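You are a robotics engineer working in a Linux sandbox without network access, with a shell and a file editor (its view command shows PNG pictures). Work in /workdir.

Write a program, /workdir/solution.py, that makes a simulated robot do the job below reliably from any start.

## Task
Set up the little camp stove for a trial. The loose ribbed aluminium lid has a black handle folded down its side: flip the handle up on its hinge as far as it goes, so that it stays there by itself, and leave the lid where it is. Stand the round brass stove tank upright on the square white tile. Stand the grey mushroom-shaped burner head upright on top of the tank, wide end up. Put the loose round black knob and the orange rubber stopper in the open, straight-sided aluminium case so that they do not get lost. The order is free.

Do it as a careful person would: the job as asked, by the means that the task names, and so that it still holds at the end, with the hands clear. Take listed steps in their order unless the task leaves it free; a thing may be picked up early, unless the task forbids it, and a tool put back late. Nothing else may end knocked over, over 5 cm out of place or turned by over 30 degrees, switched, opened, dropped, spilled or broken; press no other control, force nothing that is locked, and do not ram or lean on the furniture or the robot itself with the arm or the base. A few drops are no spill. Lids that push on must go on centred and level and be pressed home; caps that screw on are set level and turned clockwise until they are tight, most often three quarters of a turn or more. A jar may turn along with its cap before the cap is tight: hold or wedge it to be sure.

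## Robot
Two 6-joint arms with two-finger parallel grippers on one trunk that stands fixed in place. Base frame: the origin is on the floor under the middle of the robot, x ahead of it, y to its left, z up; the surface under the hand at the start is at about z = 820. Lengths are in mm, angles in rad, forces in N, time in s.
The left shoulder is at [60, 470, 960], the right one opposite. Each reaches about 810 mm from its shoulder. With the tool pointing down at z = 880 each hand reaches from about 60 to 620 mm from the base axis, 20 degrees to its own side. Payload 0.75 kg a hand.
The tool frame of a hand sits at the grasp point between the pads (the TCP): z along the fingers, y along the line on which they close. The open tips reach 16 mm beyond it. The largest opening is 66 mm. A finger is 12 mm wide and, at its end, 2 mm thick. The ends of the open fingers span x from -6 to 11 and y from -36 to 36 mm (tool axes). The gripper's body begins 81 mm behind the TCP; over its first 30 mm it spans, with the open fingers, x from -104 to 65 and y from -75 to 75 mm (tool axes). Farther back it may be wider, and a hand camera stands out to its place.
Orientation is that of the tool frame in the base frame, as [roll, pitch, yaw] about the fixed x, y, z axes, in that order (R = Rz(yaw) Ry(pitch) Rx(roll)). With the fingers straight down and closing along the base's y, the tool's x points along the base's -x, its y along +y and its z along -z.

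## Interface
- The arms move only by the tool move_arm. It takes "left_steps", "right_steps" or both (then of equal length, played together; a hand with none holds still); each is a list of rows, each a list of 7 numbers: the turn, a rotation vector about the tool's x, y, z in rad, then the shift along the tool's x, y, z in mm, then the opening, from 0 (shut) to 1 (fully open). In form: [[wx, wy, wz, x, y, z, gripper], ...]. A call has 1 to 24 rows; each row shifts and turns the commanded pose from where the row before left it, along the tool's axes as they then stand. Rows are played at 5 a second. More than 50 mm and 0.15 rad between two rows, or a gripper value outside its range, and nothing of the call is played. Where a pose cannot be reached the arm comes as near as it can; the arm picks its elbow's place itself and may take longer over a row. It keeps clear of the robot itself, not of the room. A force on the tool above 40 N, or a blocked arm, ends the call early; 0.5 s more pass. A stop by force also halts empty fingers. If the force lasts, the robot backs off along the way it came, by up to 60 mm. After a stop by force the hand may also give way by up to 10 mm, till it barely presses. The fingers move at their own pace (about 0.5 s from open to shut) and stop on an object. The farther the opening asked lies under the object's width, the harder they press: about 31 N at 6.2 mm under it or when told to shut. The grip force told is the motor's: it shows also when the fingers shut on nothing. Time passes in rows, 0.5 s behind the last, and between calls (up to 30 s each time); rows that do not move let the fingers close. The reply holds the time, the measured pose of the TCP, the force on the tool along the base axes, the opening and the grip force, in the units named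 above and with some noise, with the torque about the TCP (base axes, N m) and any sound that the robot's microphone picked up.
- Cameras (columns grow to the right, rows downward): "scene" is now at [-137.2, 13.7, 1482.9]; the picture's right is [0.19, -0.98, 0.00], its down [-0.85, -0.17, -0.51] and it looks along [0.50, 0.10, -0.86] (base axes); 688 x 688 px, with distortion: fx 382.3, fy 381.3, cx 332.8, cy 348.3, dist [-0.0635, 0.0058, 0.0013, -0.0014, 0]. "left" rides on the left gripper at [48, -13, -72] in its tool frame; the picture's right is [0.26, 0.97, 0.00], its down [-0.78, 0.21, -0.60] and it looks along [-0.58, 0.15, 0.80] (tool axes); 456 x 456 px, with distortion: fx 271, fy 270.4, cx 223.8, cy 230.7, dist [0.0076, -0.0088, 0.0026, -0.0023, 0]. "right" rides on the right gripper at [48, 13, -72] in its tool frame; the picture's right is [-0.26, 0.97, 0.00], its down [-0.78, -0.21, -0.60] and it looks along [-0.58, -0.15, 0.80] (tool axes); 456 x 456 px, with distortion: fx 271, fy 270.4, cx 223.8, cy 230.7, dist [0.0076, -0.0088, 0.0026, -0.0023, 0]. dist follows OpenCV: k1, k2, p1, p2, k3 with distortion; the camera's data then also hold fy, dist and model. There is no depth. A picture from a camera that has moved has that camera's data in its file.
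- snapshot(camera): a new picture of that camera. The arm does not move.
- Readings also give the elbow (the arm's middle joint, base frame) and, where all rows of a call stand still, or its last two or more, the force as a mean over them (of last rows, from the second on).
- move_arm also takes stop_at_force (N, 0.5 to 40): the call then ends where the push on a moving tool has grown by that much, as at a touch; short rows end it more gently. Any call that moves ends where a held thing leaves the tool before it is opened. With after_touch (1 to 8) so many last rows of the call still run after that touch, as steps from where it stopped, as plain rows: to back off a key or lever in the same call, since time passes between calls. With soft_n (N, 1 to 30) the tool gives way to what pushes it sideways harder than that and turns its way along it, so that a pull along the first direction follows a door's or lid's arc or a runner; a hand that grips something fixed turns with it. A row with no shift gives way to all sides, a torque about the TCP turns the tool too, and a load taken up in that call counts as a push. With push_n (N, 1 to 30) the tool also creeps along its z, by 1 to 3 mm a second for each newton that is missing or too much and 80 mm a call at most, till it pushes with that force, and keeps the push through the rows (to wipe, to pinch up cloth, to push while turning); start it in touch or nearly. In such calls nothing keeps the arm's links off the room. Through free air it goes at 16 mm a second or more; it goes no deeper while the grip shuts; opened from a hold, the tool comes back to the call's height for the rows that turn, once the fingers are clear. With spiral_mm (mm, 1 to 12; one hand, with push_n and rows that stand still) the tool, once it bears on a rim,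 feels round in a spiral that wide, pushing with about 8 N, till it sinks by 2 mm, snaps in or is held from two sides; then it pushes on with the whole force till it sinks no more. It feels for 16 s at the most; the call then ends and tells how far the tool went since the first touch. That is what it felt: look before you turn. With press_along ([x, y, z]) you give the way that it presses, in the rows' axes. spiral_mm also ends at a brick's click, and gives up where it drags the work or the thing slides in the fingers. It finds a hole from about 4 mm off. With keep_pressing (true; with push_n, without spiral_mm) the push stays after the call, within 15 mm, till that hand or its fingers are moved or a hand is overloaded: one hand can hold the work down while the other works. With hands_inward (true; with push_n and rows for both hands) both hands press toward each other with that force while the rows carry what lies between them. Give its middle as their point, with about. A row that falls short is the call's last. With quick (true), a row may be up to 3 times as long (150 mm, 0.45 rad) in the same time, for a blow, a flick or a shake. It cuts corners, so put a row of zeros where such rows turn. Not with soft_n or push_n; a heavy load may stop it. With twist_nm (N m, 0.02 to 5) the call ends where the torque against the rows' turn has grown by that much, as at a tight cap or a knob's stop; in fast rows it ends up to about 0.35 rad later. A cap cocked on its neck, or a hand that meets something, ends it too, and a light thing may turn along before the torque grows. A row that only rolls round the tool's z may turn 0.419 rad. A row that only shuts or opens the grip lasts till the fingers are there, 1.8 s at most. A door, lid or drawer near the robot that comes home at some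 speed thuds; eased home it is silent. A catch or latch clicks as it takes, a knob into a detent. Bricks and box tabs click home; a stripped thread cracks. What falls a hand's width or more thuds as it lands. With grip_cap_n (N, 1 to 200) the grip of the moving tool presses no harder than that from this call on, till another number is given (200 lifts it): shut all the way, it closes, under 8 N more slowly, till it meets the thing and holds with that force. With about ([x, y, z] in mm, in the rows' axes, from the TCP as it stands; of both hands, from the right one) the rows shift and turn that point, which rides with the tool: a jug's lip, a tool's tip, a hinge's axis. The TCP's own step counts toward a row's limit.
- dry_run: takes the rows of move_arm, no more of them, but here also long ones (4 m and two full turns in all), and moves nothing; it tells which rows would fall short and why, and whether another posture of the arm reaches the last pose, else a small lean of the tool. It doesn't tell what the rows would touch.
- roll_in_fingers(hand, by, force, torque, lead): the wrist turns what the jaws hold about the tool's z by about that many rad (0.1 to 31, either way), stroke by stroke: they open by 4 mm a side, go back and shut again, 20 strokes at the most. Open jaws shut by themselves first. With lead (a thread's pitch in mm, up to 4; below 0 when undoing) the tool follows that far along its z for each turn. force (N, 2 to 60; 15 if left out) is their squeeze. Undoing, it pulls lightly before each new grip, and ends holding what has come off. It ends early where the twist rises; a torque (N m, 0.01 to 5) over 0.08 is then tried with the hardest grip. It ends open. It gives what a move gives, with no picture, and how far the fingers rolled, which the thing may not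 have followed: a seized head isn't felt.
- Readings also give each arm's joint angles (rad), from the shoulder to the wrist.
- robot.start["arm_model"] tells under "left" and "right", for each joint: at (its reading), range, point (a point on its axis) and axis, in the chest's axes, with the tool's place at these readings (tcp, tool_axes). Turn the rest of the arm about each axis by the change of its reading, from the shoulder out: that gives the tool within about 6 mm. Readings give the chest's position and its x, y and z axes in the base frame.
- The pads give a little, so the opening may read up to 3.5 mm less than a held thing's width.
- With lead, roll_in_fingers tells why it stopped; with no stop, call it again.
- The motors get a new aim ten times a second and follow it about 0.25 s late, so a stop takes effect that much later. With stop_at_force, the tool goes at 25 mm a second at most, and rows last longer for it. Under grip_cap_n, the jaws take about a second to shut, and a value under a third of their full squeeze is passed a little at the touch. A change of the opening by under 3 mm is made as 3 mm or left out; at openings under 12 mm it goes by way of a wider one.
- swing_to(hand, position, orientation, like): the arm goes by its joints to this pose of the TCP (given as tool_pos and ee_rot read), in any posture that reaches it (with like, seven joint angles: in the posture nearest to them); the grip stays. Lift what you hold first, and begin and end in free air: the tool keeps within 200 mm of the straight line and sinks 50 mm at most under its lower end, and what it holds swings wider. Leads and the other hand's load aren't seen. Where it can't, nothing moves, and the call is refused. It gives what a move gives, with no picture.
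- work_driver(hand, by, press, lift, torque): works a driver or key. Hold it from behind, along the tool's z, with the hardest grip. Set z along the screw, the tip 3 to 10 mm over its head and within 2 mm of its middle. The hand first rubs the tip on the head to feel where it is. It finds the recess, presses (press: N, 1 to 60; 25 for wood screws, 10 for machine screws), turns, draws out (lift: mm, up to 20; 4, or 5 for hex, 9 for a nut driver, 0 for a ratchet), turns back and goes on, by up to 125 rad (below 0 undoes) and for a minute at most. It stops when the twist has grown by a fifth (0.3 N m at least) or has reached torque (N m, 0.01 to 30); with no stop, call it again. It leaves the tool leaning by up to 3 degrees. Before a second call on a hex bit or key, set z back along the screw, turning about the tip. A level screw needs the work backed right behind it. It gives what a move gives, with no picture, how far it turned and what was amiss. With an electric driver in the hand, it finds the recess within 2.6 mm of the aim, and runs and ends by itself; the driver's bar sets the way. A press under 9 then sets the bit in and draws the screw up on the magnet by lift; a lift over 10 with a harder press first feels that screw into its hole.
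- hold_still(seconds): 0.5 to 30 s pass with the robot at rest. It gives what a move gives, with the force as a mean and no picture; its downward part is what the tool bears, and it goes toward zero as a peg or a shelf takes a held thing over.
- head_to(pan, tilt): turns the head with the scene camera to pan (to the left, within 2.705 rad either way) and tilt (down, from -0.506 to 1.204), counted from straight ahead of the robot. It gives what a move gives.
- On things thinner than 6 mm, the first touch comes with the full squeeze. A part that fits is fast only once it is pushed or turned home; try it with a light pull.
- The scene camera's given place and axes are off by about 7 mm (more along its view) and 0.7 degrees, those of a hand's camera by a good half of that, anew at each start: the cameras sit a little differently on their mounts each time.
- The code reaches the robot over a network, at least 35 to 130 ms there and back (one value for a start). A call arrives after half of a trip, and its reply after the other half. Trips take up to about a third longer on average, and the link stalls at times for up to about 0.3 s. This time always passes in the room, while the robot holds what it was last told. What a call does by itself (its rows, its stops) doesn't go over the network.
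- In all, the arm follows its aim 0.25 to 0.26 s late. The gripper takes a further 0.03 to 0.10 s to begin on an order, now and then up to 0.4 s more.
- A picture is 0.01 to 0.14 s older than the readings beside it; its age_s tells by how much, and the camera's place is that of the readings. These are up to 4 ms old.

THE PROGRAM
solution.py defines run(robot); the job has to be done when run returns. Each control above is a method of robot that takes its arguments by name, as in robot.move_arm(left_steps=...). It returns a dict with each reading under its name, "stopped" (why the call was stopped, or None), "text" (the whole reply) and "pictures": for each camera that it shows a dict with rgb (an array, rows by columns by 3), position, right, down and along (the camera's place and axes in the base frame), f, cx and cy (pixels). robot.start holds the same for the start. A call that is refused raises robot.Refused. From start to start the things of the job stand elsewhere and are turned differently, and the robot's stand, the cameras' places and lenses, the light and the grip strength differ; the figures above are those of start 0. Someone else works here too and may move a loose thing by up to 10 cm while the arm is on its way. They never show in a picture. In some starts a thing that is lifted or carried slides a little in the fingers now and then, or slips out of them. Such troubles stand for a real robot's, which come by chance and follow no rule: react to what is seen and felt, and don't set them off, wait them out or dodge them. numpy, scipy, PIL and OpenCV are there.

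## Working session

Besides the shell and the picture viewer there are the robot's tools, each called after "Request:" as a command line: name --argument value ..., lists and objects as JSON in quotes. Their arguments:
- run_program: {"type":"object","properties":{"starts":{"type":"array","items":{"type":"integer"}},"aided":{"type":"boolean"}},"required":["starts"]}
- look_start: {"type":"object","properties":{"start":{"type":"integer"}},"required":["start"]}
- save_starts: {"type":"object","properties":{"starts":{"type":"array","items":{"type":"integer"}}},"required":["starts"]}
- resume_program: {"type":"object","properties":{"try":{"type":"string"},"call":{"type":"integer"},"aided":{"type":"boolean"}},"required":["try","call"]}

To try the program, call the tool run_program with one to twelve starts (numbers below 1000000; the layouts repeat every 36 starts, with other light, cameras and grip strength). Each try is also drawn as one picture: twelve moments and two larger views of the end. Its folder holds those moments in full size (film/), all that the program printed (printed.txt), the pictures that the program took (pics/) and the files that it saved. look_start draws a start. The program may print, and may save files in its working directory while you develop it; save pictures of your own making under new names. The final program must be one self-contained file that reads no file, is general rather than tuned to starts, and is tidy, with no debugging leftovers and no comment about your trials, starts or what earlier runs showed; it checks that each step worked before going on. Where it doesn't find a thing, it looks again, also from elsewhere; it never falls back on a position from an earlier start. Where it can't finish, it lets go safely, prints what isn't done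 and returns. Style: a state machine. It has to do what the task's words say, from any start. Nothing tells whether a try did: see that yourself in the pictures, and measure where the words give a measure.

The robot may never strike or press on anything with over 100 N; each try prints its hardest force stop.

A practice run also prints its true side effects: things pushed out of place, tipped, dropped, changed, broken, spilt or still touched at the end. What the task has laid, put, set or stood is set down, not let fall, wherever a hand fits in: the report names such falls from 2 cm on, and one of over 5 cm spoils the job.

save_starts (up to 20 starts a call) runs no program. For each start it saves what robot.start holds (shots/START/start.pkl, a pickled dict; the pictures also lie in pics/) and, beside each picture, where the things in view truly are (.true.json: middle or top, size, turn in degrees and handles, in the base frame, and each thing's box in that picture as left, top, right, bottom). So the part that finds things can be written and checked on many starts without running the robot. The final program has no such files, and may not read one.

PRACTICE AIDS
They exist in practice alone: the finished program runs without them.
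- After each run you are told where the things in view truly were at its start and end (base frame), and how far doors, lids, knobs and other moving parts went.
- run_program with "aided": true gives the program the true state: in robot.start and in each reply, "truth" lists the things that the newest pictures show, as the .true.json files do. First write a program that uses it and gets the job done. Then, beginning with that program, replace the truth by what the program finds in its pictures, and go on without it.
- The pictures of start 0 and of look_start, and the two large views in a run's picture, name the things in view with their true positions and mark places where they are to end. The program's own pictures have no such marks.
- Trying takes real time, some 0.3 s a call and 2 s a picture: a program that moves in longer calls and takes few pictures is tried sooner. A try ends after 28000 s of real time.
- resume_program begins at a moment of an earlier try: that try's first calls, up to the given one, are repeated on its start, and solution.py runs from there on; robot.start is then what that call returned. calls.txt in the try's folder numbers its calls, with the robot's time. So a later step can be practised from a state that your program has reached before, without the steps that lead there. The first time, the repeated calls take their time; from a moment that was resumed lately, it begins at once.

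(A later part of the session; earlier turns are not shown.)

Request:
run_program --starts '[0,1,6,18,12,9]' --aided true

```text
start 0: the program ran to its end; ended at 507 s after 293 calls; force stops 0; side effects: none; picture: runs/011_start0/film.png
truly, at the start (base frame, mm): stove case handle middle [338.0, -112.0, 860.0], turned to -0.0 degrees (shut 0.0, open 90.0); stove knob middle [276.0, -152.0, 829.0], turned -54.0 degrees; ribbed stove case middle [410.0, 80.0, 857.0], turned -90.0 degrees; rubber stopper middle [324.0, 62.0, 833.0], turned 178.0 degrees; small brass stove tank middle [262.0, -49.0, 853.0], turned 86.0 degrees; glue drip tile middle [365.0, 348.0, 823.0], turned -160.0 degrees; stove burner head middle [351.0, 210.0, 845.0], turned 55.0 degrees; ribbed stove case cover middle [390.0, -100.0, 849.0], turned -90.0 degrees; pump plunger middle [530.0, 0.0, 830.0], slid to 0.0 (shut 0.0, open 90.0); brass hand pump middle [530.0, 70.0, 830.0], turned 90.0 degrees; wire brush middle [450.0, -320.0, 840.0], turned -82.0 degrees; lighter trigger middle [574.0, -9.0, 829.0], slid to -0.0 (shut 0.0, open 9.0); filler cap middle [563.0, 397.0, 968.0], turned -90.0 degrees; long gas lighter middle [586.0, -33.0, 829.0], turned -90.0 degrees; fuel valve wheel middle [654.0, 324.0, 989.0], turned to 0.0 degrees (shut 0.0, open 180.0)
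truly, at the end (base frame, mm): stove case handle middle [313.0, -120.0, 829.0], turned to 89.7 degrees (shut 0.0, open 90.0); stove knob middle [406.0, 78.0, 833.0], turned -123.0 degrees; ribbed stove case middle [410.0, 80.0, 857.0], turned -90.0 degrees; rubber stopper middle [444.0, 80.0, 837.0], turned 31.0 degrees; small brass stove tank middle [366.0, 347.0, 859.0], turned 165.0 degrees; glue drip tile middle [365.0, 348.0, 823.0], turned -160.0 degrees; stove burner head middle [367.0, 348.0, 917.0], turned 75.0 degrees; wire brush middle [450.0, -320.0, 840.0], turned -82.0 degrees; filler cap middle [563.0, 397.0, 968.0], turned -90.0 degrees; looped generator tube middle [630.0, 396.0, 1069.0], turned -90.0 degrees; lantern mantle middle [651.0, 424.0, 1089.0], turned -90.0 degrees; lantern mantle middle [651.0, 381.0, 1088.0], turned -90.0 degrees; pressure lantern middle [640.0, 400.0, 1052.0], turned -90.0 degrees; fuel valve wheel middle [654.0, 324.0, 989.0], turned to 0.0 degrees (shut 0.0, open 180.0); ribbed stove case cover middle [401.0, -89.0, 849.0], turned -83.0 degrees; lantern bail middle [670.0, 358.0, 1003.0], turned to -0.0 degrees (shut 0.0, open 160.0)
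truly, parts that move: stove case handle turns from 0 (shut) to 90 (open) degrees: -0 at the start, -0 to 90 on the way, 89.7 at the end; pump plunger slides from 0 (shut) to 90 (open) mm: 0 at the start, 0 to 0 on the way, 0 at the end; lighter trigger slides from 0 (shut) to 9 (open) mm: -0 at the start, -0 to -0 on the way, -0 at the end; fuel valve wheel turns from 0 (shut) to 180 (open) degrees: 0 at the start, 0 to 0 on the way, 0 at the end; generator jam nut turns from 0 (shut) to 1440 (open) degrees: 0 at the start, 0 to 0 on the way, 0 at the end; lantern bail turns from 0 (shut) to 160 (open) degrees: -0 at the start, -0 to -0 on the way, -0 at the end
approach: something has moved
view_handle: the handle is not seen
calls 293 t 506.8 real 660 cpu 63

start 1: the program ran to its end; ended at 388 s after 237 calls; force stops 0; side effects: none; picture: runs/011_start1/film.png
truly, at the start (base frame, mm): stove case handle middle [338.0, -211.0, 860.0], turned to -0.0 degrees (shut 0.0, open 90.0); stove knob middle [295.0, -179.0, 829.0], turned 124.0 degrees; ribbed stove case middle [402.0, 42.0, 857.0], turned -83.0 degrees; rubber stopper middle [332.0, -87.0, 833.0], turned -157.0 degrees; small brass stove tank middle [267.0, -92.0, 853.0], turned -2.0 degrees; glue drip tile middle [432.0, 281.0, 823.0], turned 71.0 degrees; stove burner head middle [257.0, 67.0, 845.0], turned -84.0 degrees; ribbed stove case cover middle [390.0, -200.0, 849.0], turned -90.0 degrees; brass hand pump middle [530.0, -30.0, 830.0], turned 90.0 degrees; filler cap middle [563.0, 297.0, 968.0], turned -90.0 degrees; pump plunger middle [530.0, -100.0, 830.0], slid to 0.0 (shut 0.0, open 90.0); wire brush middle [450.0, -420.0, 840.0], turned -82.0 degrees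; fuel valve wheel middle [654.0, 224.0, 989.0], turned to 0.0 degrees (shut 0.0, open 180.0); lighter trigger middle [574.0, -109.0, 829.0], slid to -0.0 (shut 0.0, open 9.0); long gas lighter middle [586.0, -133.0, 829.0], turned -90.0 degrees; looped generator tube middle [630.0, 296.0, 1069.0], turned -90.0 degrees
truly, at the end (base frame, mm): stove case handle middle [311.0, -214.0, 828.0], turned to 90.0 degrees (shut 0.0, open 90.0); stove knob middle [419.0, 55.0, 833.0], turned 135.0 degrees; ribbed stove case middle [402.0, 42.0, 857.0], turned -83.0 degrees; rubber stopper middle [397.0, 27.0, 837.0], turned 179.0 degrees; small brass stove tank middle [431.0, 280.0, 859.0], turned 14.0 degrees; glue drip tile middle [432.0, 281.0, 823.0], turned 71.0 degrees; stove burner head middle [430.0, 282.0, 917.0], turned -167.0 degrees; wire brush middle [450.0, -420.0, 840.0], turned -82.0 degrees; ribbed stove case cover middle [401.0, -193.0, 849.0], turned -89.0 degrees; filler cap middle [563.0, 297.0, 968.0], turned -90.0 degrees; looped generator tube middle [630.0, 296.0, 1069.0], turned -90.0 degrees; lantern mantle middle [651.0, 324.0, 1089.0], turned -90.0 degrees; lantern mantle middle [651.0, 281.0, 1088.0], turned -90.0 degrees; pressure lantern middle [640.0, 300.0, 1052.0], turned -90.0 degrees
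truly, parts that move: stove case handle turns from 0 (shut) to 90 (open) degrees: -0 at the start, -0 to 90 on the way, 90 at the end; pump plunger slides from 0 (shut) to 90 (open) mm: 0 at the start, 0 to 0 on the way, 0 at the end; fuel valve wheel turns from 0 (shut) to 180 (open) degrees: 0 at the start, 0 to 0 on the way, 0 at the end; lighter trigger slides from 0 (shut) to 9 (open) mm: -0 at the start, -0 to -0 on the way, -0 at the end; generator jam nut turns from 0 (shut) to 1440 (open) degrees: 0 at the start, 0 to 0 on the way, 0 at the end; lantern bail turns from 0 (shut) to 160 (open) degrees: -0 at the start, -0 to -0 on the way, -0 at the end
calls 237 t 387.6 real 537 cpu 52

start 6: the program ran to its end; ended at 440 s after 255 calls; force stops 0; side effects: none; picture: runs/011_start6/film.png
truly, at the start (base frame, mm): stove case handle middle [388.0, -211.0, 860.0], turned to -0.0 degrees (shut 0.0, open 90.0); stove knob middle [318.0, -254.0, 829.0], turned -155.0 degrees; ribbed stove case middle [447.0, 42.0, 857.0], turned -39.0 degrees; rubber stopper middle [335.0, 46.0, 833.0], turned -152.0 degrees; small brass stove tank middle [419.0, -88.0, 853.0], turned 94.0 degrees; glue drip tile middle [450.0, 198.0, 823.0], turned 169.0 degrees; stove burner head middle [349.0, 236.0, 845.0], turned 6.0 degrees; ribbed stove case cover middle [440.0, -200.0, 849.0], turned -90.0 degrees; pump plunger middle [580.0, -100.0, 830.0], slid to 0.0 (shut 0.0, open 90.0); brass hand pump middle [580.0, -30.0, 830.0], turned 90.0 degrees; lighter trigger middle [624.0, -109.0, 829.0], slid to -0.0 (shut 0.0, open 9.0); wire brush middle [500.0, -420.0, 840.0], turned -82.0 degrees; filler cap middle [613.0, 297.0, 968.0], turned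 -90.0 degrees; long gas lighter middle [636.0, -133.0, 829.0], turned -90.0 degrees
truly, at the end (base frame, mm): stove case handle middle [345.0, -217.0, 829.0], turned to 89.9 degrees (shut 0.0, open 90.0); stove knob middle [455.0, 37.0, 833.0], turned 91.0 degrees; ribbed stove case middle [447.0, 42.0, 857.0], turned -39.0 degrees; rubber stopper middle [451.0, 71.0, 837.0], turned -174.0 degrees; small brass stove tank middle [448.0, 198.0, 859.0], turned 78.0 degrees; glue drip tile middle [450.0, 198.0, 823.0], turned 169.0 degrees; stove burner head middle [447.0, 197.0, 917.0], turned -93.0 degrees; wire brush middle [500.0, -420.0, 840.0], turned -82.0 degrees; ribbed stove case cover middle [436.0, -199.0, 849.0], turned -91.0 degrees; filler cap middle [613.0, 297.0, 968.0], turned -90.0 degrees
truly, parts that move: stove case handle turns from 0 (shut) to 90 (open) degrees: -0 at the start, -0 to 90 on the way, 89.9 at the end; pump plunger slides from 0 (shut) to 90 (open) mm: 0 at the start, 0 to 0 on the way, 0 at the end; lighter trigger slides from 0 (shut) to 9 (open) mm: -0 at the start, -0 to -0 on the way, -0 at the end; fuel valve wheel turns from 0 (shut) to 180 (open) degrees: 0 at the start, 0 to 0 on the way, 0 at the end; lantern bail turns from 0 (shut) to 160 (open) degrees: -0 at the start, -0 to -0 on the way, -0 at the end; generator jam nut turns from 0 (shut) to 1440 (open) degrees: 0 at the start, 0 to 0 on the way, 0 at the end
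approach: the knob is not seen
calls 255 t 439.7 real 595 cpu 67

start 18: the program ran to its end; ended at 396 s after 257 calls; force stops 1, the hardest at 40 N; side effects: none; picture: runs/011_start18/film.png
truly, at the start (base frame, mm): stove case handle middle [388.0, -212.0, 860.0], turned to -0.0 degrees (shut 0.0, open 90.0); stove knob middle [289.0, -170.0, 829.0], turned -164.0 degrees; ribbed stove case middle [479.0, 3.0, 857.0], turned -80.0 degrees; rubber stopper middle [370.0, -9.0, 833.0], turned -20.0 degrees; small brass stove tank middle [304.0, -86.0, 853.0], turned -142.0 degrees; glue drip tile middle [351.0, 184.0, 823.0], turned -179.0 degrees; stove burner head middle [341.0, 82.0, 845.0], turned -76.0 degrees; ribbed stove case cover middle [440.0, -200.0, 849.0], turned -90.0 degrees; filler cap middle [613.0, 297.0, 968.0], turned -90.0 degrees; brass hand pump middle [580.0, -30.0, 830.0], turned 90.0 degrees; pump plunger middle [580.0, -100.0, 830.0], slid to 0.0 (shut 0.0, open 90.0); wire brush middle [500.0, -420.0, 840.0], turned -82.0 degrees
truly, at the end (base frame, mm): stove case handle middle [357.0, -218.0, 829.0], turned to 89.7 degrees (shut 0.0, open 90.0); stove knob middle [478.0, 21.0, 833.0], turned 156.0 degrees; ribbed stove case middle [479.0, 0.0, 857.0], turned -79.0 degrees; rubber stopper middle [492.0, -19.0, 837.0], turned 19.0 degrees; small brass stove tank middle [353.0, 183.0, 859.0], turned -120.0 degrees; glue drip tile middle [351.0, 184.0, 823.0], turned -179.0 degrees; stove burner head middle [353.0, 182.0, 917.0], turned -66.0 degrees; wire brush middle [500.0, -420.0, 840.0], turned -82.0 degrees; ribbed stove case cover middle [444.0, -185.0, 849.0], turned -82.0 degrees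; filler cap middle [613.0, 297.0, 968.0], turned -90.0 degrees
truly, parts that move: stove case handle turns from 0 (shut) to 90 (open) degrees: -0 at the start, -0 to 90 on the way, 89.7 at the end; pump plunger slides from 0 (shut) to 90 (open) mm: 0 at the start, 0 to 0 on the way, 0 at the end; lighter trigger slides from 0 (shut) to 9 (open) mm: -0 at the start, -0 to -0 on the way, -0 at the end; fuel valve wheel turns from 0 (shut) to 180 (open) degrees: 0 at the start, 0 to 0 on the way, 0 at the end; lantern bail turns from 0 (shut) to 160 (open) degrees: -0 at the start, -0 to -0 on the way, -0 at the end
release: the right arm stopped: stopped in row 3 (right hand): the force on the tool passed its limit at 40 N (the readings are from after the stop); the commanded pose is now the measured one
set_down: the stopper does not come down to its place
set_down: the case is not seen
calls 257 t 395.5 real 572 cpu 57

start 12: the program ran to its end; ended at 353 s after 211 calls; force stops 0; side effects: none; picture: runs/011_start12/film.png
truly, at the start (base frame, mm): stove case handle middle [338.0, -162.0, 860.0], turned to -0.0 degrees (shut 0.0, open 90.0); stove knob middle [245.0, -111.0, 829.0], turned 48.0 degrees; ribbed stove case middle [441.0, 8.0, 857.0], turned 87.0 degrees; rubber stopper middle [360.0, 162.0, 833.0], turned 138.0 degrees; small brass stove tank middle [247.0, -34.0, 853.0], turned 92.0 degrees; glue drip tile middle [334.0, 335.0, 823.0], turned -158.0 degrees; stove burner head middle [247.0, 142.0, 845.0], turned -25.0 degrees; ribbed stove case cover middle [390.0, -150.0, 849.0], turned -90.0 degrees; pump plunger middle [530.0, -50.0, 830.0], slid to 0.0 (shut 0.0, open 90.0); brass hand pump middle [530.0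, 20.0, 830.0], turned 90.0 degrees; filler cap middle [563.0, 347.0, 968.0], turned -90.0 degrees; lighter trigger middle [574.0, -59.0, 829.0], slid to -0.0 (shut 0.0, open 9.0); long gas lighter middle [586.0, -83.0, 829.0], turned -90.0 degrees; fuel valve wheel middle [654.0, 274.0, 989.0], turned to 0.0 degrees (shut 0.0, open 180.0); wire brush middle [450.0, -370.0, 840.0], turned -82.0 degrees; looped generator tube middle [630.0, 346.0, 1069.0], turned -90.0 degrees
truly, at the end (base frame, mm): stove case handle middle [307.0, -168.0, 828.0], turned to 90.0 degrees (shut 0.0, open 90.0); stove knob middle [461.0, 9.0, 833.0], turned 67.0 degrees; ribbed stove case middle [441.0, 10.0, 857.0], turned 87.0 degrees; rubber stopper middle [436.0, -19.0, 837.0], turned 117.0 degrees; small brass stove tank middle [332.0, 333.0, 859.0], turned 135.0 degrees; glue drip tile middle [334.0, 335.0, 823.0], turned -158.0 degrees; stove burner head middle [331.0, 332.0, 917.0], turned 8.0 degrees; wire brush middle [450.0, -370.0, 840.0], turned -82.0 degrees; filler cap middle [563.0, 347.0, 968.0], turned -90.0 degrees; ribbed stove case cover middle [398.0, -148.0, 849.0], turned -90.0 degrees; looped generator tube middle [630.0, 346.0, 1069.0], turned -90.0 degrees; lantern mantle middle [651.0, 374.0, 1089.0], turned -90.0 degrees; lantern mantle middle [651.0, 331.0, 1088.0], turned -90.0 degrees; pressure lantern middle [640.0, 350.0, 1052.0], turned -90.0 degrees; fuel valve wheel middle [654.0, 274.0, 989.0], turned to 0.0 degrees (shut 0.0, open 180.0); lantern bail middle [670.0, 308.0, 1003.0], turned to -0.0 degrees (shut 0.0, open 160.0)
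truly, parts that move: stove case handle turns from 0 (shut) to 90 (open) degrees: -0 at the start, -0 to 90 on the way, 90 at the end; pump plunger slides from 0 (shut) to 90 (open) mm: 0 at the start, 0 to 0 on the way, 0 at the end; lighter trigger slides from 0 (shut) to 9 (open) mm: -0 at the start, -0 to -0 on the way, -0 at the end; fuel valve wheel turns from 0 (shut) to 180 (open) degrees: 0 at the start, 0 to 0 on the way, 0 at the end; generator jam nut turns from 0 (shut) to 1440 (open) degrees: 0 at the start, 0 to 0 on the way, 0 at the end; lantern bail turns from 0 (shut) to 160 (open) degrees: -0 at the start, -0 to -0 on the way, -0 at the end; left mantle holder turns from 0 (shut) to 8 (open) degrees: 0 at the start, 0 to 0 on the way, 0 at the end
approach: the stopper is not seen
calls 211 t 352.8 real 495 cpu 53

start 9: the program ran to its end; ended at 349 s after 212 calls; force stops 0; side effects: none; picture: runs/011_start9/film.png
truly, at the start (base frame, mm): stove case handle middle [338.0, -211.0, 860.0], turned to -0.0 degrees (shut 0.0, open 90.0); stove knob middle [254.0, -181.0, 829.0], turned 102.0 degrees; ribbed stove case middle [384.0, -11.0, 857.0], turned -7.0 degrees; rubber stopper middle [271.0, -3.0, 833.0], turned 142.0 degrees; small brass stove tank middle [250.0, -78.0, 853.0], turned -9.0 degrees; glue drip tile middle [295.0, 230.0, 823.0], turned 117.0 degrees; stove burner head middle [357.0, 118.0, 845.0], turned -113.0 degrees; ribbed stove case cover middle [390.0, -200.0, 849.0], turned -90.0 degrees; brass hand pump middle [530.0, -30.0, 830.0], turned 90.0 degrees; filler cap middle [563.0, 297.0, 968.0], turned -90.0 degrees; pump plunger middle [530.0, -100.0, 830.0], slid to 0.0 (shut 0.0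, open 90.0); fuel valve wheel middle [654.0, 224.0, 989.0], turned to 0.0 degrees (shut 0.0, open 180.0); looped generator tube middle [630.0, 296.0, 1069.0], turned -90.0 degrees; lighter trigger middle [574.0, -109.0, 829.0], slid to -0.0 (shut 0.0, open 9.0); long gas lighter middle [586.0, -133.0, 829.0], turned -90.0 degrees; wire brush middle [450.0, -420.0, 840.0], turned -82.0 degrees
truly, at the end (base frame, mm): stove case handle middle [296.0, -220.0, 830.0], turned to 87.3 degrees (shut 0.0, open 90.0); stove knob middle [389.0, -7.0, 833.0], turned 139.0 degrees; ribbed stove case middle [383.0, -12.0, 857.0], turned -8.0 degrees; rubber stopper middle [378.0, -38.0, 837.0], turned 155.0 degrees; small brass stove tank middle [295.0, 231.0, 859.0], turned 17.0 degrees; glue drip tile middle [295.0, 230.0, 823.0], turned 117.0 degrees; stove burner head middle [296.0, 230.0, 917.0], turned -109.0 degrees; wire brush middle [450.0, -420.0, 840.0], turned -82.0 degrees; ribbed stove case cover middle [386.0, -199.0, 849.0], turned -89.0 degrees; filler cap middle [563.0, 297.0, 968.0], turned -90.0 degrees; looped generator tube middle [630.0, 296.0, 1069.0], turned -90.0 degrees; lantern mantle middle [651.0, 324.0, 1089.0], turned -90.0 degrees; lantern mantle middle [651.0, 281.0, 1088.0], turned -90.0 degrees
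truly, parts that move: stove case handle turns from 0 (shut) to 90 (open) degrees: -0 at the start, -0 to 90 on the way, 87.3 at the end; pump plunger slides from 0 (shut) to 90 (open) mm: 0 at the start, 0 to 0 on the way, 0 at the end; fuel valve wheel turns from 0 (shut) to 180 (open) degrees: 0 at the start, 0 to 0 on the way, 0 at the end; lighter trigger slides from 0 (shut) to 9 (open) mm: -0 at the start, -0 to -0 on the way, -0 at the end; generator jam nut turns from 0 (shut) to 1440 (open) degrees: 0 at the start, 0 to 0 on the way, 0 at the end; lantern bail turns from 0 (shut) to 160 (open) degrees: -0 at the start, -0 to -0 on the way, -0 at the end
calls 212 t 348.8 real 485 cpu 53
```

```bash
cd /workdir/runs && for s in 0 1 6 18 12 9; do echo "== $s"; sed -n '/VIEW_HANDLE/,$p' 011_start$s/log.txt | grep -e strap -e plan -e TROUB -e 'open 0' | cut -c1-110; done
```

```text
== 0
    strap True open 0.0 yaw -161.8 score 0.53 true -0.0 -167.3 [390.0, -100.0, 849.0]
   plan 17.7 right (np.float64(3.141592653589793), np.float64(-0.05)) 0.73
    strap True open 0.0 yaw -167.2 score 0.55 true -0.0 -167.3 [390.0, -100.0, 849.0]
    strap True open 0.0 yaw -167.6 score 0.57 true -0.0 -167.3 [390.0, -100.0, 849.0]
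    open 0.0 -> 2.7
    strap True open 40.9 yaw -167.2 score 0.38 true 40.3 -167.9 [389.0, -98.0, 849.0]
   plan 4.9 right (np.float64(3.141592653589793), np.float64(-0.3)) 0.93
    strap False open 40.9 yaw -167.2 score 0.29 true 40.3 -167.9 [389.0, -98.0, 849.0]
    strap False open 40.9 yaw -167.2 score 0.14 true 40.3 -167.9 [389.0, -98.0, 849.0]
    open 0.0 -> 2.7
    strap False open 90.0 yaw -167.0 score 0.28 true 90.0 -161.4 [397.0, -92.0, 849.0]
   TROUBLE Trouble('the handle is not seen')
    strap True open 87.8 yaw -162.8 score 0.49 true 90.0 -161.4 [397.0, -92.0, 849.0]
    strap True open 83.8 yaw -165.7 score 0.31 true 90.0 -161.4 [397.0, -92.0, 849.0]
   plan 0.3 right (np.float64(3.141592653589793), np.float64(-0.1)) 0.18
    strap True open 83.8 yaw -162.1 score 0.37 true 90.0 -161.4 [397.0, -92.0, 849.0]
    strap True open 83.8 yaw -161.8 score 0.35 true 90.0 -161.4 [397.0, -92.0, 849.0]
    open 0.0 -> 2.7
    strap True open 86.1 yaw -161.9 score 0.32 true 90.0 -160.1 [400.0, -89.0, 849.0]
   plan 0.3 right (np.float64(3.141592653589793), np.float64(-0.1)) 0.14
    strap True open 86.1 yaw -160.1 score 0.32 true 90.0 -160.1 [400.0, -89.0, 849.0]
    strap True open 86.1 yaw -159.7 score 0.36 true 90.0 -160.1 [400.0, -89.0, 849.0]
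    open 0.0 -> 2.7
    strap True open 86.8 yaw -162.2 score 0.34 true 89.7 -160.7 [401.0, -89.0, 849.0]
== 1
    strap True open 0.0 yaw -162.4 score 0.58 true -0.0 -167.3 [390.0, -200.0, 849.0]
   plan 17.6 right (np.float64(3.141592653589793), np.float64(-0.05)) 0.73
    strap True open 0.0 yaw -167.9 score 0.54 true -0.0 -167.3 [390.0, -200.0, 849.0]
    strap True open 0.0 yaw -168.4 score 0.53 true -0.0 -167.3 [390.0, -200.0, 849.0]
    open 0.0 -> 2.5
    strap True open 39.8 yaw -166.9 score 0.45 true 39.8 -168.5 [391.0, -199.0, 849.0]
   plan 5.1 right (np.float64(3.141592653589793), np.float64(-0.3)) 0.95
    strap False open 39.8 yaw -166.9 score 0.28 true 39.8 -168.5 [391.0, -199.0, 849.0]
    strap False open 39.8 yaw -167.0 score 0.07 true 39.8 -168.5 [391.0, -199.0, 849.0]
    open 0.0 -> 2.5
    strap True open 83.3 yaw -167.1 score 0.35 true 90.0 -169.6 [399.0, -196.0, 849.0]
   plan 0.2 right (np.float64(3.141592653589793), np.float64(-0.1)) 0.19
    strap True open 83.3 yaw -170.2 score 0.43 true 90.0 -169.6 [399.0, -196.0, 849.0]
    strap True open 83.3 yaw -171.0 score 0.32 true 90.0 -169.6 [399.0, -196.0, 849.0]
    open 0.0 -> 2.5
    strap True open 88.3 yaw -164.7 score 0.37 true 90.0 -166.7 [401.0, -193.0, 849.0]
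== 6
    strap True open 0.0 yaw -162.7 score 0.56 true -0.0 -167.3 [440.0, -200.0, 849.0]
   plan 17.6 right (np.float64(3.141592653589793), np.float64(-0.05)) 0.73
    strap True open 0.0 yaw -168.1 score 0.55 true -0.0 -167.3 [440.0, -200.0, 849.0]
    strap True open 0.0 yaw -168.4 score 0.58 true -0.0 -167.3 [440.0, -200.0, 849.0]
    open 0.0 -> 2.7
    strap True open 42.5 yaw -166.8 score 0.43 true 43.0 -167.9 [442.0, -198.0, 849.0]
   plan 4.4 right (np.float64(3.141592653589793), np.float64(-0.3)) 0.9
    strap True open 42.5 yaw -168.7 score 0.33 true 43.0 -167.9 [442.0, -198.0, 849.0]
    strap False open 42.5 yaw -168.7 score 0.20 true 43.0 -167.9 [442.0, -198.0, 849.0]
    open 0.0 -> 2.7
    strap True open 85.1 yaw -165.7 score 0.37 true 86.5 -168.5 [435.0, -199.0, 849.0]
   plan 0.2 right (np.float64(3.141592653589793), np.float64(-0.1)) 0.16
    strap True open 85.1 yaw -169.1 score 0.32 true 86.5 -168.5 [435.0, -199.0, 849.0]
    strap True open 85.1 yaw -169.1 score 0.32 true 86.5 -168.5 [435.0, -199.0, 849.0]
    open 0.0 -> 2.7
    strap True open 89.5 yaw -165.9 score 0.35 true 89.9 -168.5 [436.0, -199.0, 849.0]
== 18
    strap True open 0.0 yaw -161.3 score 0.57 true -0.0 -167.3 [440.0, -200.0, 849.0]
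   plan 17.6 right (np.float64(3.141592653589793), np.float64(-0.05)) 0.73
    strap True open 0.0 yaw -166.5 score 0.55 true -0.0 -167.3 [440.0, -200.0, 849.0]
    strap True open 0.0 yaw -166.4 score 0.55 true -0.0 -167.3 [440.0, -200.0, 849.0]
    open 0.0 -> 2.9
    strap True open 42.8 yaw -164.2 score 0.43 true 42.9 -166.1 [440.0, -199.0, 849.0]
   plan 4.3 right (np.float64(3.141592653589793), np.float64(-0.3)) 0.89
    strap True open 42.8 yaw -165.9 score 0.30 true 42.9 -166.1 [440.0, -199.0, 849.0]
    strap False open 42.8 yaw -165.9 score 0.13 true 42.9 -166.1 [440.0, -199.0, 849.0]
    open 0.0 -> 2.6
    strap True open 84.9 yaw -155.5 score 0.35 true 90.0 -158.3 [443.0, -186.0, 849.0]
   plan 0.1 right (np.float64(3.141592653589793), np.float64(-0.1)) 0.16
    strap True open 84.9 yaw -157.9 score 0.40 true 90.0 -158.3 [443.0, -186.0, 849.0]
    strap True open 84.9 yaw -158.2 score 0.35 true 90.0 -158.3 [443.0, -186.0, 849.0]
    open 0.0 -> 2.6
    strap True open 88.9 yaw -155.4 score 0.37 true 89.7 -158.8 [444.0, -185.0, 849.0]
== 12
    strap True open 0.0 yaw -161.9 score 0.54 true -0.0 -167.3 [390.0, -150.0, 849.0]
   plan 17.7 right (np.float64(3.141592653589793), np.float64(-0.05)) 0.73
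    strap True open 0.0 yaw -167.3 score 0.56 true -0.0 -167.3 [390.0, -150.0, 849.0]
    strap True open 0.0 yaw -167.5 score 0.58 true -0.0 -167.3 [390.0, -150.0, 849.0]
    open 0.0 -> 2.8
    strap True open 43.9 yaw -166.2 score 0.43 true 44.1 -168.5 [395.0, -150.0, 849.0]
   plan 4.1 right (np.float64(3.141592653589793), np.float64(-0.3)) 0.88
    strap True open 43.9 yaw -168.1 score 0.34 true 44.1 -168.5 [395.0, -150.0, 849.0]
    strap False open 43.9 yaw -168.1 score 0.23 true 44.1 -168.5 [395.0, -150.0, 849.0]
    open 0.0 -> 2.7
    strap True open 88.8 yaw -164.9 score 0.36 true 90.0 -167.9 [398.0, -148.0, 849.0]
== 9
    strap True open 0.0 yaw -161.8 score 0.57 true -0.0 -167.3 [390.0, -200.0, 849.0]
   plan 17.6 right (np.float64(3.141592653589793), np.float64(-0.05)) 0.73
    strap True open 0.0 yaw -167.2 score 0.56 true -0.0 -167.3 [390.0, -200.0, 849.0]
    strap True open 0.0 yaw -167.8 score 0.57 true -0.0 -167.3 [390.0, -200.0, 849.0]
    open 0.0 -> 2.8
    strap True open 43.5 yaw -165.7 score 0.46 true 43.5 -167.3 [393.0, -200.0, 849.0]
   plan 4.2 right (np.float64(3.141592653589793), np.float64(-0.3)) 0.88
    strap True open 43.5 yaw -167.6 score 0.33 true 43.5 -167.3 [393.0, -200.0, 849.0]
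    strap False open 43.5 yaw -167.6 score 0.17 true 43.5 -167.3 [393.0, -200.0, 849.0]
    open 0.0 -> 2.6
    strap True open 88.9 yaw -162.4 score 0.39 true 87.3 -166.7 [386.0, -199.0, 849.0]
```

```bash
cd /workdir/runs && awk '/SET_DOWN knob/,/VIEW_HANDLE/' 011_start18/log.txt | grep -v -e '   est' -e '   true' | cut -c1-140 | head -120
```

```text
#67 t=112.2 cpu=25 SET_DOWN knob
    #68 r at [464.2   1.8 930.7] miss [-0.8  1.2  2.3] ang 0.5 gap 35.1 F [23.9, 25.8, 1.7]
    #69 r at [464.1   1.9 931.6] miss [-0.7  1.1  1.4] ang 0.4 gap 35.1 F [-2.9, -4.2, -9.2]
#69 t=118.1 cpu=25 LOOK_AT_LOAD knob
  #70 look right: ca97 grip [ 5.1  0.  15.6] tilt 27.4 sup 1.00
    #71 r at [466.2   5.  935.2] miss [-0.4 -1.1 -2.5] ang 0.4 gap 35.1 F [-23.0, -25.0, -6.3]
    #72 r at [465.7   5.  933.9] miss [ 0.1 -1.1 -1.2] ang 0.4 gap 35.1 F [4.5, 7.9, 6.0]
#72 t=120.4 cpu=25 LOOK_AT_LOAD knob
  #73 look right: ca98 grip [ 5.3  0.1 15.4] tilt 26.2 sup 1.00
    #74 r at [472.   10.7 904.6] miss [ 0.3 -1.9 -3.7] ang 0.4 gap 35.1 F [-11.6, -12.5, 0.0]
    #75 r at [472.8   9.5 899. ] miss [-0.5 -0.7  1.9] ang 0.4 gap 35.1 F [-9.5, -10.3, 1.2]
    #76 r at [473.4   9.1 901.7] miss [-1.1 -0.3 -0.8] ang 0.1 gap 35.1 F [20.2, 22.6, -1.8]
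#76 t=124.6 cpu=26 LOOK_AT_LOAD knob
  #77 look right: ca92 grip [ 5.2  0.  15.4] tilt 25.0 sup 1.00
    #78 r at [474.    9.2 881.4] miss [0.2 2.6 2.4] ang 0.4 gap 35.1 F [-22.1, -26.0, -2.9]
    #79 r at [474.1   9.7 882.3] miss [0.1 2.1 1.6] ang 0.2 gap 35.1 F [-16.4, -17.9, -0.2]
    #80 r at [475.2  12.7 885.4] miss [-1.  -0.9 -1.5] ang 0.5 gap 35.1 F [-23.5, -26.8, -4.1]
#80 t=128.2 cpu=26 LOOK_AT_LOAD knob
  #81 look right: ca96 grip [ 5.2  0.1 15.3] tilt 24.6 sup 0.96
    #82 r at [475.1  15.3 875.1] miss [ 1.2 -0.7 -2.7] ang 0.3 gap 35.1 F [-10.3, -11.9, 1.4]
    #83 r at [476.3  16.8 872.9] miss [ 0.  -2.2 -0.5] ang 0.4 gap 35.1 F [-24.6, -26.2, -2.6]
    #84 r at [477.7  15.2 873.3] miss [-1.4 -0.6 -0.9] ang 0.4 gap 35.1 F [-0.9, -1.4, -7.8]
#84 t=131.9 cpu=26 RELEASE knob
   settings [ 8.9 16.8 16.6] [-27.   22.9   9.4] thing [476.   17.4 857.4] true [483.0, 13.0, 857.0]
   TROUBLE Trouble('the right arm stopped: stopped in row 3 (right hand): the force on the tool passed its limit at 40 N (the readings are f
#85 t=133.5 cpu=26 RECOVER knob
    #87 r at [473.3   9.  892.2] miss [0.8 0.2 6. ] ang 0.3 gap 38.9 F [19.2, 22.9, -2.2]
    #88 r at [462.4  -4.5 931.9] miss [2.1 1.5 2.8] ang 0.7 gap 38.9 F [16.1, 17.4, -1.8]
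#88 t=137.9 cpu=26 SURVEY knob
    #89 r at [460.4  -7.7 943.9] miss [2.  3.2 8. ] ang 1.2 gap 66.1 F [-8.6, -9.3, -8.7]
    #90 r at [463.4  -4.1 956.1] miss [-1.  -0.3 -4.2] ang 0.6 gap 66.1 F [-19.8, -21.9, -7.0]
    #92 r at [ 239.8 -431.9 1061.2] miss [ 0.2  1.9 -1.2] ang 2.1 gap 66.1 F [6.2, 2.3, 0.7]
  #93 look scene: ti100 ta100 li99 ca92 st100 kn100 he87
    strap True open 0.0 yaw -167.7 score 0.63 true -0.0 -167.3 [440.0, -200.0, 849.0]
#93 t=146.0 cpu=28 CHOOSE knob
#93 t=146.0 cpu=31 APPROACH stopper
   plan 13.6 left case [-57.5  17.2]
    #94 l at [349.2  20.3 922. ] miss [-1.  -2.9 11.8] ang 1.8 gap 44.9 F [-9.5, 15.1, -0.3]
    #95 l at [348.   18.6 921.7] miss [ 0.2 -1.2 12.1] ang 1.4 gap 44.9 F [11.1, -16.6, -0.3]
    #96 l at [348.4  17.3 931.8] miss [-0.2  0.   2. ] ang 0.1 gap 44.9 F [9.9, -14.7, -2.5]
  #97 look left: li96 ca84 st99
    #98 l at [353.4   8.  891.7] miss [ 1.7 -1.6 -0.9] ang 0.2 gap 44.9 F [-3.7, 8.6, 2.1]
    #99 l at [354.7   5.9 889.7] miss [0.4 0.5 1.2] ang 0.1 gap 44.9 F [-6.1, 9.2, 2.7]
  #100 look left: li90 ca83 st99
    #101 l at [358.3  -1.5 867.9] miss [ 0.5  2.  -0. ] ang 0.2 gap 44.9 F [-9.0, 13.8, 2.3]
    #102 l at [360.7  -2.5 869.4] miss [-1.8  2.9 -1.5] ang 0.5 gap 44.9 F [11.0, -17.1, -2.8]
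    #103 l at [358.5   1.8 867.3] miss [ 0.3 -1.3  0.6] ang 0.1 gap 44.9 F [12.1, -18.2, -3.8]
  #104 look left: li91 ca79 st96
#104 t=165.1 cpu=32 GRASP stopper
    #105 l at [362.5  -3.6 845.7] miss [-0.4 -1.2  2. ] ang 0.4 gap 44.9 F [-8.8, 14.3, 2.7]
    #106 l at [361.2  -4.8 846. ] miss [0.9 0.1 1.7] ang 0.4 gap 44.9 F [7.0, -8.8, -5.4]
    #107 l at [360.5  -6.9 848.3] miss [ 1.7  2.2 -0.7] ang 0.4 gap 44.9 F [11.7, -18.2, -5.0]
    #108 l at [361.   -6.6 848.7] miss [ 1.2  1.9 -1.1] ang 0.3 gap 44.9 F [10.9, -18.7, -5.2]
    open 0.0 -> 21.2
    #110 l at [361.1  -5.7 861.8] miss [ 0.6 -0.2  2.3] ang 0.1 gap 21.2 F [-0.4, -0.6, -9.0]
  #111 look left: li80 grip [ 3.6  0.3 16.7] tilt 0.4 sup 0.75
#111 t=172.6 cpu=32 CARRY stopper
    #112 l at [361.4  -3.4 943.3] miss [ 0.6 -1.8 -1.6] ang 0.1 gap 21.2 F [0.6, 0.2, -9.7]
    #113 l at [461.   20.4 949.8] miss [ 2.3  2.4 -0.7] ang 0.6 gap 21.2 F [-8.2, 6.7, -0.1]
#113 t=177.9 cpu=33 LOOK_AT_LOAD stopper
  #114 look left: li65 ca97 kn70 grip [ 2.8  0.4 17.7] tilt 12.5 sup 0.77
#114 t=177.9 cpu=33 SET_DOWN stopper
    #115 l at [471.2   7.7 926.9] miss [-1.   0.1 -2.2] ang 0.2 gap 21.2 F [-9.6, 12.0, 0.0]
    #116 l at [471.6   6.2 927.5] miss [-1.4  1.6 -2.8] ang 0.5 gap 21.2 F [5.0, -4.1, -0.8]
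    #117 l at [469.7   7.3 922.7] miss [0.5 0.5 2. ] ang 0.4 gap 21.2 F [20.3, -20.7, 0.9]
#117 t=182.6 cpu=34 LOOK_AT_LOAD stopper
  #118 look left: li67 ca96 kn71 grip [ 2.8  0.5 18. ] tilt 5.7 sup 0.75
    #119 l at [479.8  -2.9 894.3] miss [-0.9 -1.  -1.2] ang 0.1 gap 21.2 F [-16.0, 19.5, -2.5]
    #120 l at [477.9  -4.1 892.6] miss [1.  0.2 0.5] ang 0.1 gap 21.2 F [2.3, -2.0, 5.4]
#120 t=185.6 cpu=34 LOOK_AT_LOAD stopper
  #121 look left: ca98 kn68 grip [ 3.1  0.4 17.4] tilt 6.2 sup 0.90
    #122 l at [483.2 -11.8 876.1] miss [0.5 1.3 0.2] ang 0.4 gap 21.2 F [-18.4, 23.0, -1.3]
    #123 l at [482.5 -12.7 878.8] miss [ 1.2  2.3 -2.5] ang 0.2 gap 21.2 F [-3.1, 3.8, -7.3]
    #124 l at [483.  -11.5 873.8] miss [0.8 1.1 2.5] ang 0.6 gap 21.2 F [22.8, -26.1, -2.8]
#124 t=189.1 cpu=34 LOOK_AT_LOAD stopper
  #125 look left: ca100 kn78 grip [ 3.2  0.3 17.2] tilt 5.1 sup 0.82
    #126 l at [488.7 -14.2 871.9] miss [-1.7  0.3 -6.9] ang 1.0 gap 21.2 F [-17.5, 19.2, 1.7]
    #127 l at [489.2 -15.3 871.3] miss [-2.3  1.3 -6.4] ang 0.8 gap 21.2 F [-16.8, 19.6, 3.8]
    #128 l at [489.3 -15.6 871. ] miss [-2.4  1.6 -6.1] ang 0.8 gap 21.2 F [6.6, -6.2, 11.9]
   TROUBLE Trouble('the stopper does not come down to its place')
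#128 t=193.7 cpu=34 RECOVER stopper
    #130 l at [481.6  -9.  864.6] miss [ 3.1 -2.   3.6] ang 0.6 gap 21.2 F [22.9, -24.6, -1.9]
    #131 l at [468.6   4.6 910.8] miss [ 0.8 -0.1  0.3] ang 0.0 gap 21.2 F [17.9, -21.5, -2.3]
  #132 look left: ca93 kn36 ; kn63 grip [ 3.3  0.3 17. ] tilt 3.8 sup 0.88
  #133 look scene: ti100 ta100 li98 ca99 kn100 he79
#133 t=197.5 cpu=36 CARRY stopper
    #134 l at [467.6   5.2 935.1] miss [ 2.4 -0.4  5.9] ang 0.9 gap 21.2 F [0.9, -0.5, -7.7]
    #135 l at [462.3  17.  951.2] miss [ 0.2 -1.1 -1.5] ang 0.5 gap 21.2 F [18.7, -20.5, 0.9]
#135 t=201.7 cpu=36 LOOK_AT_LOAD stopper
  #136 look left: li77 ca98 kn98 grip [ 3.5  0.2 16.4] tilt 6.3 sup 0.74
#136 t=201.7 cpu=36 SET_DOWN stopper
    #137 l at [468.8   7.9 927.5] miss [-0.   0.7 -2.5] ang 0.6 gap 21.2 F [-15.2, 19.6, -3.5]
    #138 l at [469.2   8.  925.3] miss [-0.4  0.5 -0.3] ang 0.1 gap 21.2 F [0.4, -2.1, 4.5]
#138 t=205.2 cpu=37 LOOK_AT_LOAD stopper
  #139 look left: ca95 kn96 grip [ 3.1  0.3 17.1] tilt 3.4 sup 0.81
    #140 l at [475.7   1.7 893.4] miss [ 2.1  0.9 -0.9] ang 0.4 gap 21.2 F [2.4, -2.5, 5.4]
    #141 l at [476.9   2.9 890.8] miss [ 0.9 -0.2  1.7] ang 0.4 gap 21.2 F [5.8, -8.0, -0.1]
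    #142 l at [477.6   2.8 891.2] miss [ 0.2 -0.2  1.3] ang 0.3 gap 21.2 F [-6.4, 6.8, -6.2]
#142 t=209.4 cpu=37 LOOK_AT_LOAD stopper
  #143 look left: ca87 kn96 grip [ 3.2  0.3 17. ] tilt 6.4 sup 0.85
    #144 l at [485.1  -2.9 871.9] miss [-1.1  0.1  4.4] ang 0.2 gap 21.2 F [-15.9, 18.6, 1.7]
    #145 l at [483.5  -0.8 872.1] miss [ 0.5 -2.   4.2] ang 0.8 gap 21.2 F [17.0, -19.3, -3.4]
    #146 l at [483.4  -1.1 872.5] miss [ 0.6 -1.7  3.8] ang 0.7 gap 21.2 F [3.2, -3.7, -7.2]
#146 t=213.1 cpu=37 LOOK_AT_LOAD stopper
  #147 look left: kn95 grip [ 3.4  0.2 16.7] tilt 7.1 sup 0.87
   TROUBLE Trouble('the case is not seen')
   TROUBLE Trouble('the case is not seen')
#147 t=213.1 cpu=37 RECOVER stopper
    #149 l at [480.    0.5 881.3] miss [0.1 0.4 0.6] ang 0.2 gap 21.2 F [19.4, -20.2, -3.0]
    #150 l at [463.7  11.6 929.7] miss [-0.4  1.  -2.9] ang 0.3 gap 21.2 F [16.0, -18.7, -0.8]
  #151 look left: ca98 kn95 grip [ 3.2  0.3 16.8] tilt 5.3 sup 0.84
  #152 look scene: ti100 ta100 li97 ca100 he77
#152 t=217.2 cpu=38 CARRY stopper
    #153 l at [463.4  13.  939.9] miss [ 1.2 -0.6  0.9] ang 0.7 gap 21.2 F [1.1, -0.3, -8.8]
    #154 l at [460.4  13.4 952.8] miss [ 0.3  1.9 -4.2] ang 0.7 gap 21.2 F [9.1, -10.4, -3.9]
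    #155 l at [459.1  16.6 945.7] miss [ 1.6 -1.3  2.9] ang 0.3 gap 21.2 F [-3.2, 3.2, 2.4]
#155 t=221.3 cpu=38 LOOK_AT_LOAD stopper
  #156 look left: li80 ca98 kn92 grip [ 3.1  0.3 16.9] tilt 3.4 sup 0.81
#156 t=221.3 cpu=39 SET_DOWN stopper
    #157 l at [468.9   8.3 916.6] miss [ 1.3 -0.3  3.4] ang 0.8 gap 21.2 F [0.4, -0.5, 4.4]
```

```bash
cd /workdir/runs && for s in 9 6 12 18 1; do echo "== $s"; sed -n '/VIEW_HANDLE/,$p' 011_start$s/log.txt | awk '/PINCH/{n++} n==2' | grep -v LOOK_AT | cut -c1-125 | head -24 | grep -B5 -A6 SWING; done
```

```text
== 9
    strap False open 43.5 yaw -167.6 score 0.17 true 43.5 -167.3 [393.0, -200.0, 849.0]
    #200 r at [ 319.6 -215.9  883.5] miss [1.3 0.7 0.3] ang 0.4 gap 24.0 F [1.0, 0.3, 4.6]
    #201 r at [ 319.7 -214.5  883.2] miss [ 1.3 -0.7  0.7] ang 0.2 gap 24.0 F [-9.6, -7.7, 0.1]
    #202 r at [ 320.6 -215.   883.5] miss [ 0.4 -0.2  0.4] ang 0.3 gap 24.0 F [-9.7, -7.1, -2.1]
    open 0.0 -> 2.6
#203 t=327.2 cpu=51 SWING lid
    #204 r at [ 283.1 -223.4  848.6] miss [ 0.1  0.3 -2. ] ang 0.5 gap 2.6 F [3.3, 0.2, 4.3]
    open 24.0 -> 23.6
    #206 r at [ 272.7 -225.6  866. ] miss [-0.8 -0.3 -1.1] ang 0.3 gap 23.6 F [5.2, 9.2, -5.6]
    #207 r at [ 259.2 -228.   885.8] miss [-0.1 -0.7  0.9] ang 0.2 gap 23.6 F [6.5, 8.9, -6.3]
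#207 t=336.2 cpu=51 VIEW_HANDLE lid
    #209 r at [ 313.2 -290.7  885.5] miss [1.7 0.5 1.2] ang 0.4 gap 65.6 F [-10.8, -4.2, -1.0]
== 6
    #231 r at [ 366.2 -215.2  900. ] miss [-0.9 -0.2 -0.3] ang 0.2 gap 23.8 F [3.8, 2.5, 4.7]
  #232 look right: li95
    strap False open 42.5 yaw -168.7 score 0.20 true 43.0 -167.9 [442.0, -198.0, 849.0]
    #233 r at [ 361.3 -216.7  884.9] miss [-0.6  0.4 -0.5] ang 0.3 gap 23.8 F [3.6, 2.0, 4.6]
    open 0.0 -> 2.7
#234 t=394.1 cpu=63 SWING lid
    #235 r at [ 323.5 -224.4  849.4] miss [-2.1 -0.2 -2.4] ang 0.7 gap 2.7 F [1.7, 1.9, 4.3]
    open 24.0 -> 23.8
    #237 r at [ 312.1 -226.   865.3] miss [-1.5 -0.2  0.4] ang 0.2 gap 23.8 F [8.1, 8.3, -6.4]
    #238 r at [ 297.9 -229.   886. ] miss [ 0.1  0.1 -0.3] ang 0.2 gap 23.8 F [7.6, 9.7, -6.9]
#238 t=402.9 cpu=63 VIEW_HANDLE lid
    #240 r at [ 348.1 -288.1  891. ] miss [ 2.8 -0.6  1.5] ang 0.3 gap 65.5 F [-11.5, -5.0, -0.5]
== 12
  #199 look right: li90
    strap False open 43.9 yaw -168.1 score 0.23 true 44.1 -168.5 [395.0, -150.0, 849.0]
    #200 r at [ 317.6 -162.5  883.9] miss [-2.  -1.8 -0.2] ang 0.3 gap 23.8 F [3.2, 2.1, 5.7]
    #201 r at [ 315.7 -164.1  883.1] miss [-0.1 -0.2  0.6] ang 0.3 gap 23.8 F [12.9, 11.6, -1.3]
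    open 0.0 -> 2.7
#202 t=332.4 cpu=51 SWING lid
    #203 r at [ 279.6 -171.1  847.5] miss [-1.4 -0.9 -1.1] ang 0.6 gap 2.7 F [0.9, -0.7, 4.7]
    open 24.0 -> 23.7
    #205 r at [ 268.5 -172.8  863.9] miss [-0.5 -1.2 -0.6] ang 0.6 gap 23.7 F [6.1, 11.0, -6.7]
    #206 r at [ 253.5 -176.   884.4] miss [1.5 0.2 0.4] ang 0.6 gap 23.7 F [3.6, 12.6, -5.0]
#206 t=340.9 cpu=51 VIEW_HANDLE lid
    #208 r at [ 305.9 -230.4  885.6] miss [ 2.4 -1.5 -0.1] ang 0.6 gap 65.7 F [-10.1, -6.0, -1.4]
== 18
    #232 r at [ 365.6 -214.2  898.6] miss [-0.1 -0.1  0.9] ang 0.5 gap 23.8 F [3.9, 2.1, 6.0]
  #233 look right: li93
    strap False open 42.8 yaw -165.9 score 0.13 true 42.9 -166.1 [440.0, -199.0, 849.0]
    #234 r at [ 361.2 -215.   884. ] miss [-0.2 -0.6  0.2] ang 0.3 gap 23.8 F [4.1, 1.8, 6.4]
    open 0.0 -> 2.6
#235 t=347.5 cpu=53 SWING lid
    #236 r at [ 325.6 -224.7  848.5] miss [-2.4 -0.3 -1.8] ang 0.7 gap 2.6 F [3.0, 1.5, 4.6]
    open 24.0 -> 23.5
    #238 r at [ 314.6 -227.5  863.5] miss [0.1 0.3 1.6] ang 0.4 gap 23.5 F [9.5, 9.5, -7.3]
    #239 r at [ 300.  -230.3  882.7] miss [ 0.5 -0.6  1.3] ang 0.3 gap 23.5 F [7.5, 9.0, -8.2]
#239 t=356.5 cpu=53 VIEW_HANDLE lid
    #241 r at [ 354.3 -289.1  893.2] miss [ 2.2 -0.9 -1.3] ang 0.4 gap 65.8 F [-12.0, -4.2, -1.5]
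== 1
  #211 look right: li96
    strap False open 39.8 yaw -167.0 score 0.07 true 39.8 -168.5 [391.0, -199.0, 849.0]
    #212 r at [ 308.3 -217.4  887.7] miss [-0.1 -0.8 -2.3] ang 0.3 gap 23.8 F [2.3, 1.8, 5.9]
    #213 r at [ 307.4 -218.2  885.5] miss [ 0.8 -0.  -0.1] ang 0.4 gap 23.8 F [2.1, 0.9, 5.9]
    open 0.0 -> 2.5
#214 t=339.8 cpu=48 SWING lid
    #215 r at [ 268.4 -226.7  848.2] miss [-2.3 -1.1 -2.8] ang 0.5 gap 2.5 F [2.4, 1.3, 5.8]
    open 24.0 -> 23.8
    #217 r at [ 257.5 -231.8  861.3] miss [-0.8  1.   2.3] ang 0.5 gap 23.8 F [5.3, 12.1, -8.0]
    #218 r at [ 242.4 -235.8  881.1] miss [ 0.3  0.4 -0. ] ang 0.3 gap 23.8 F [5.6, 9.8, -8.4]
#218 t=348.7 cpu=48 VIEW_HANDLE lid
    #220 r at [ 301.3 -293.4  891.5] miss [ 2.1 -2.2 -0.5] ang 0.4 gap 65.9 F [-10.5, -5.2, -1.2]
```

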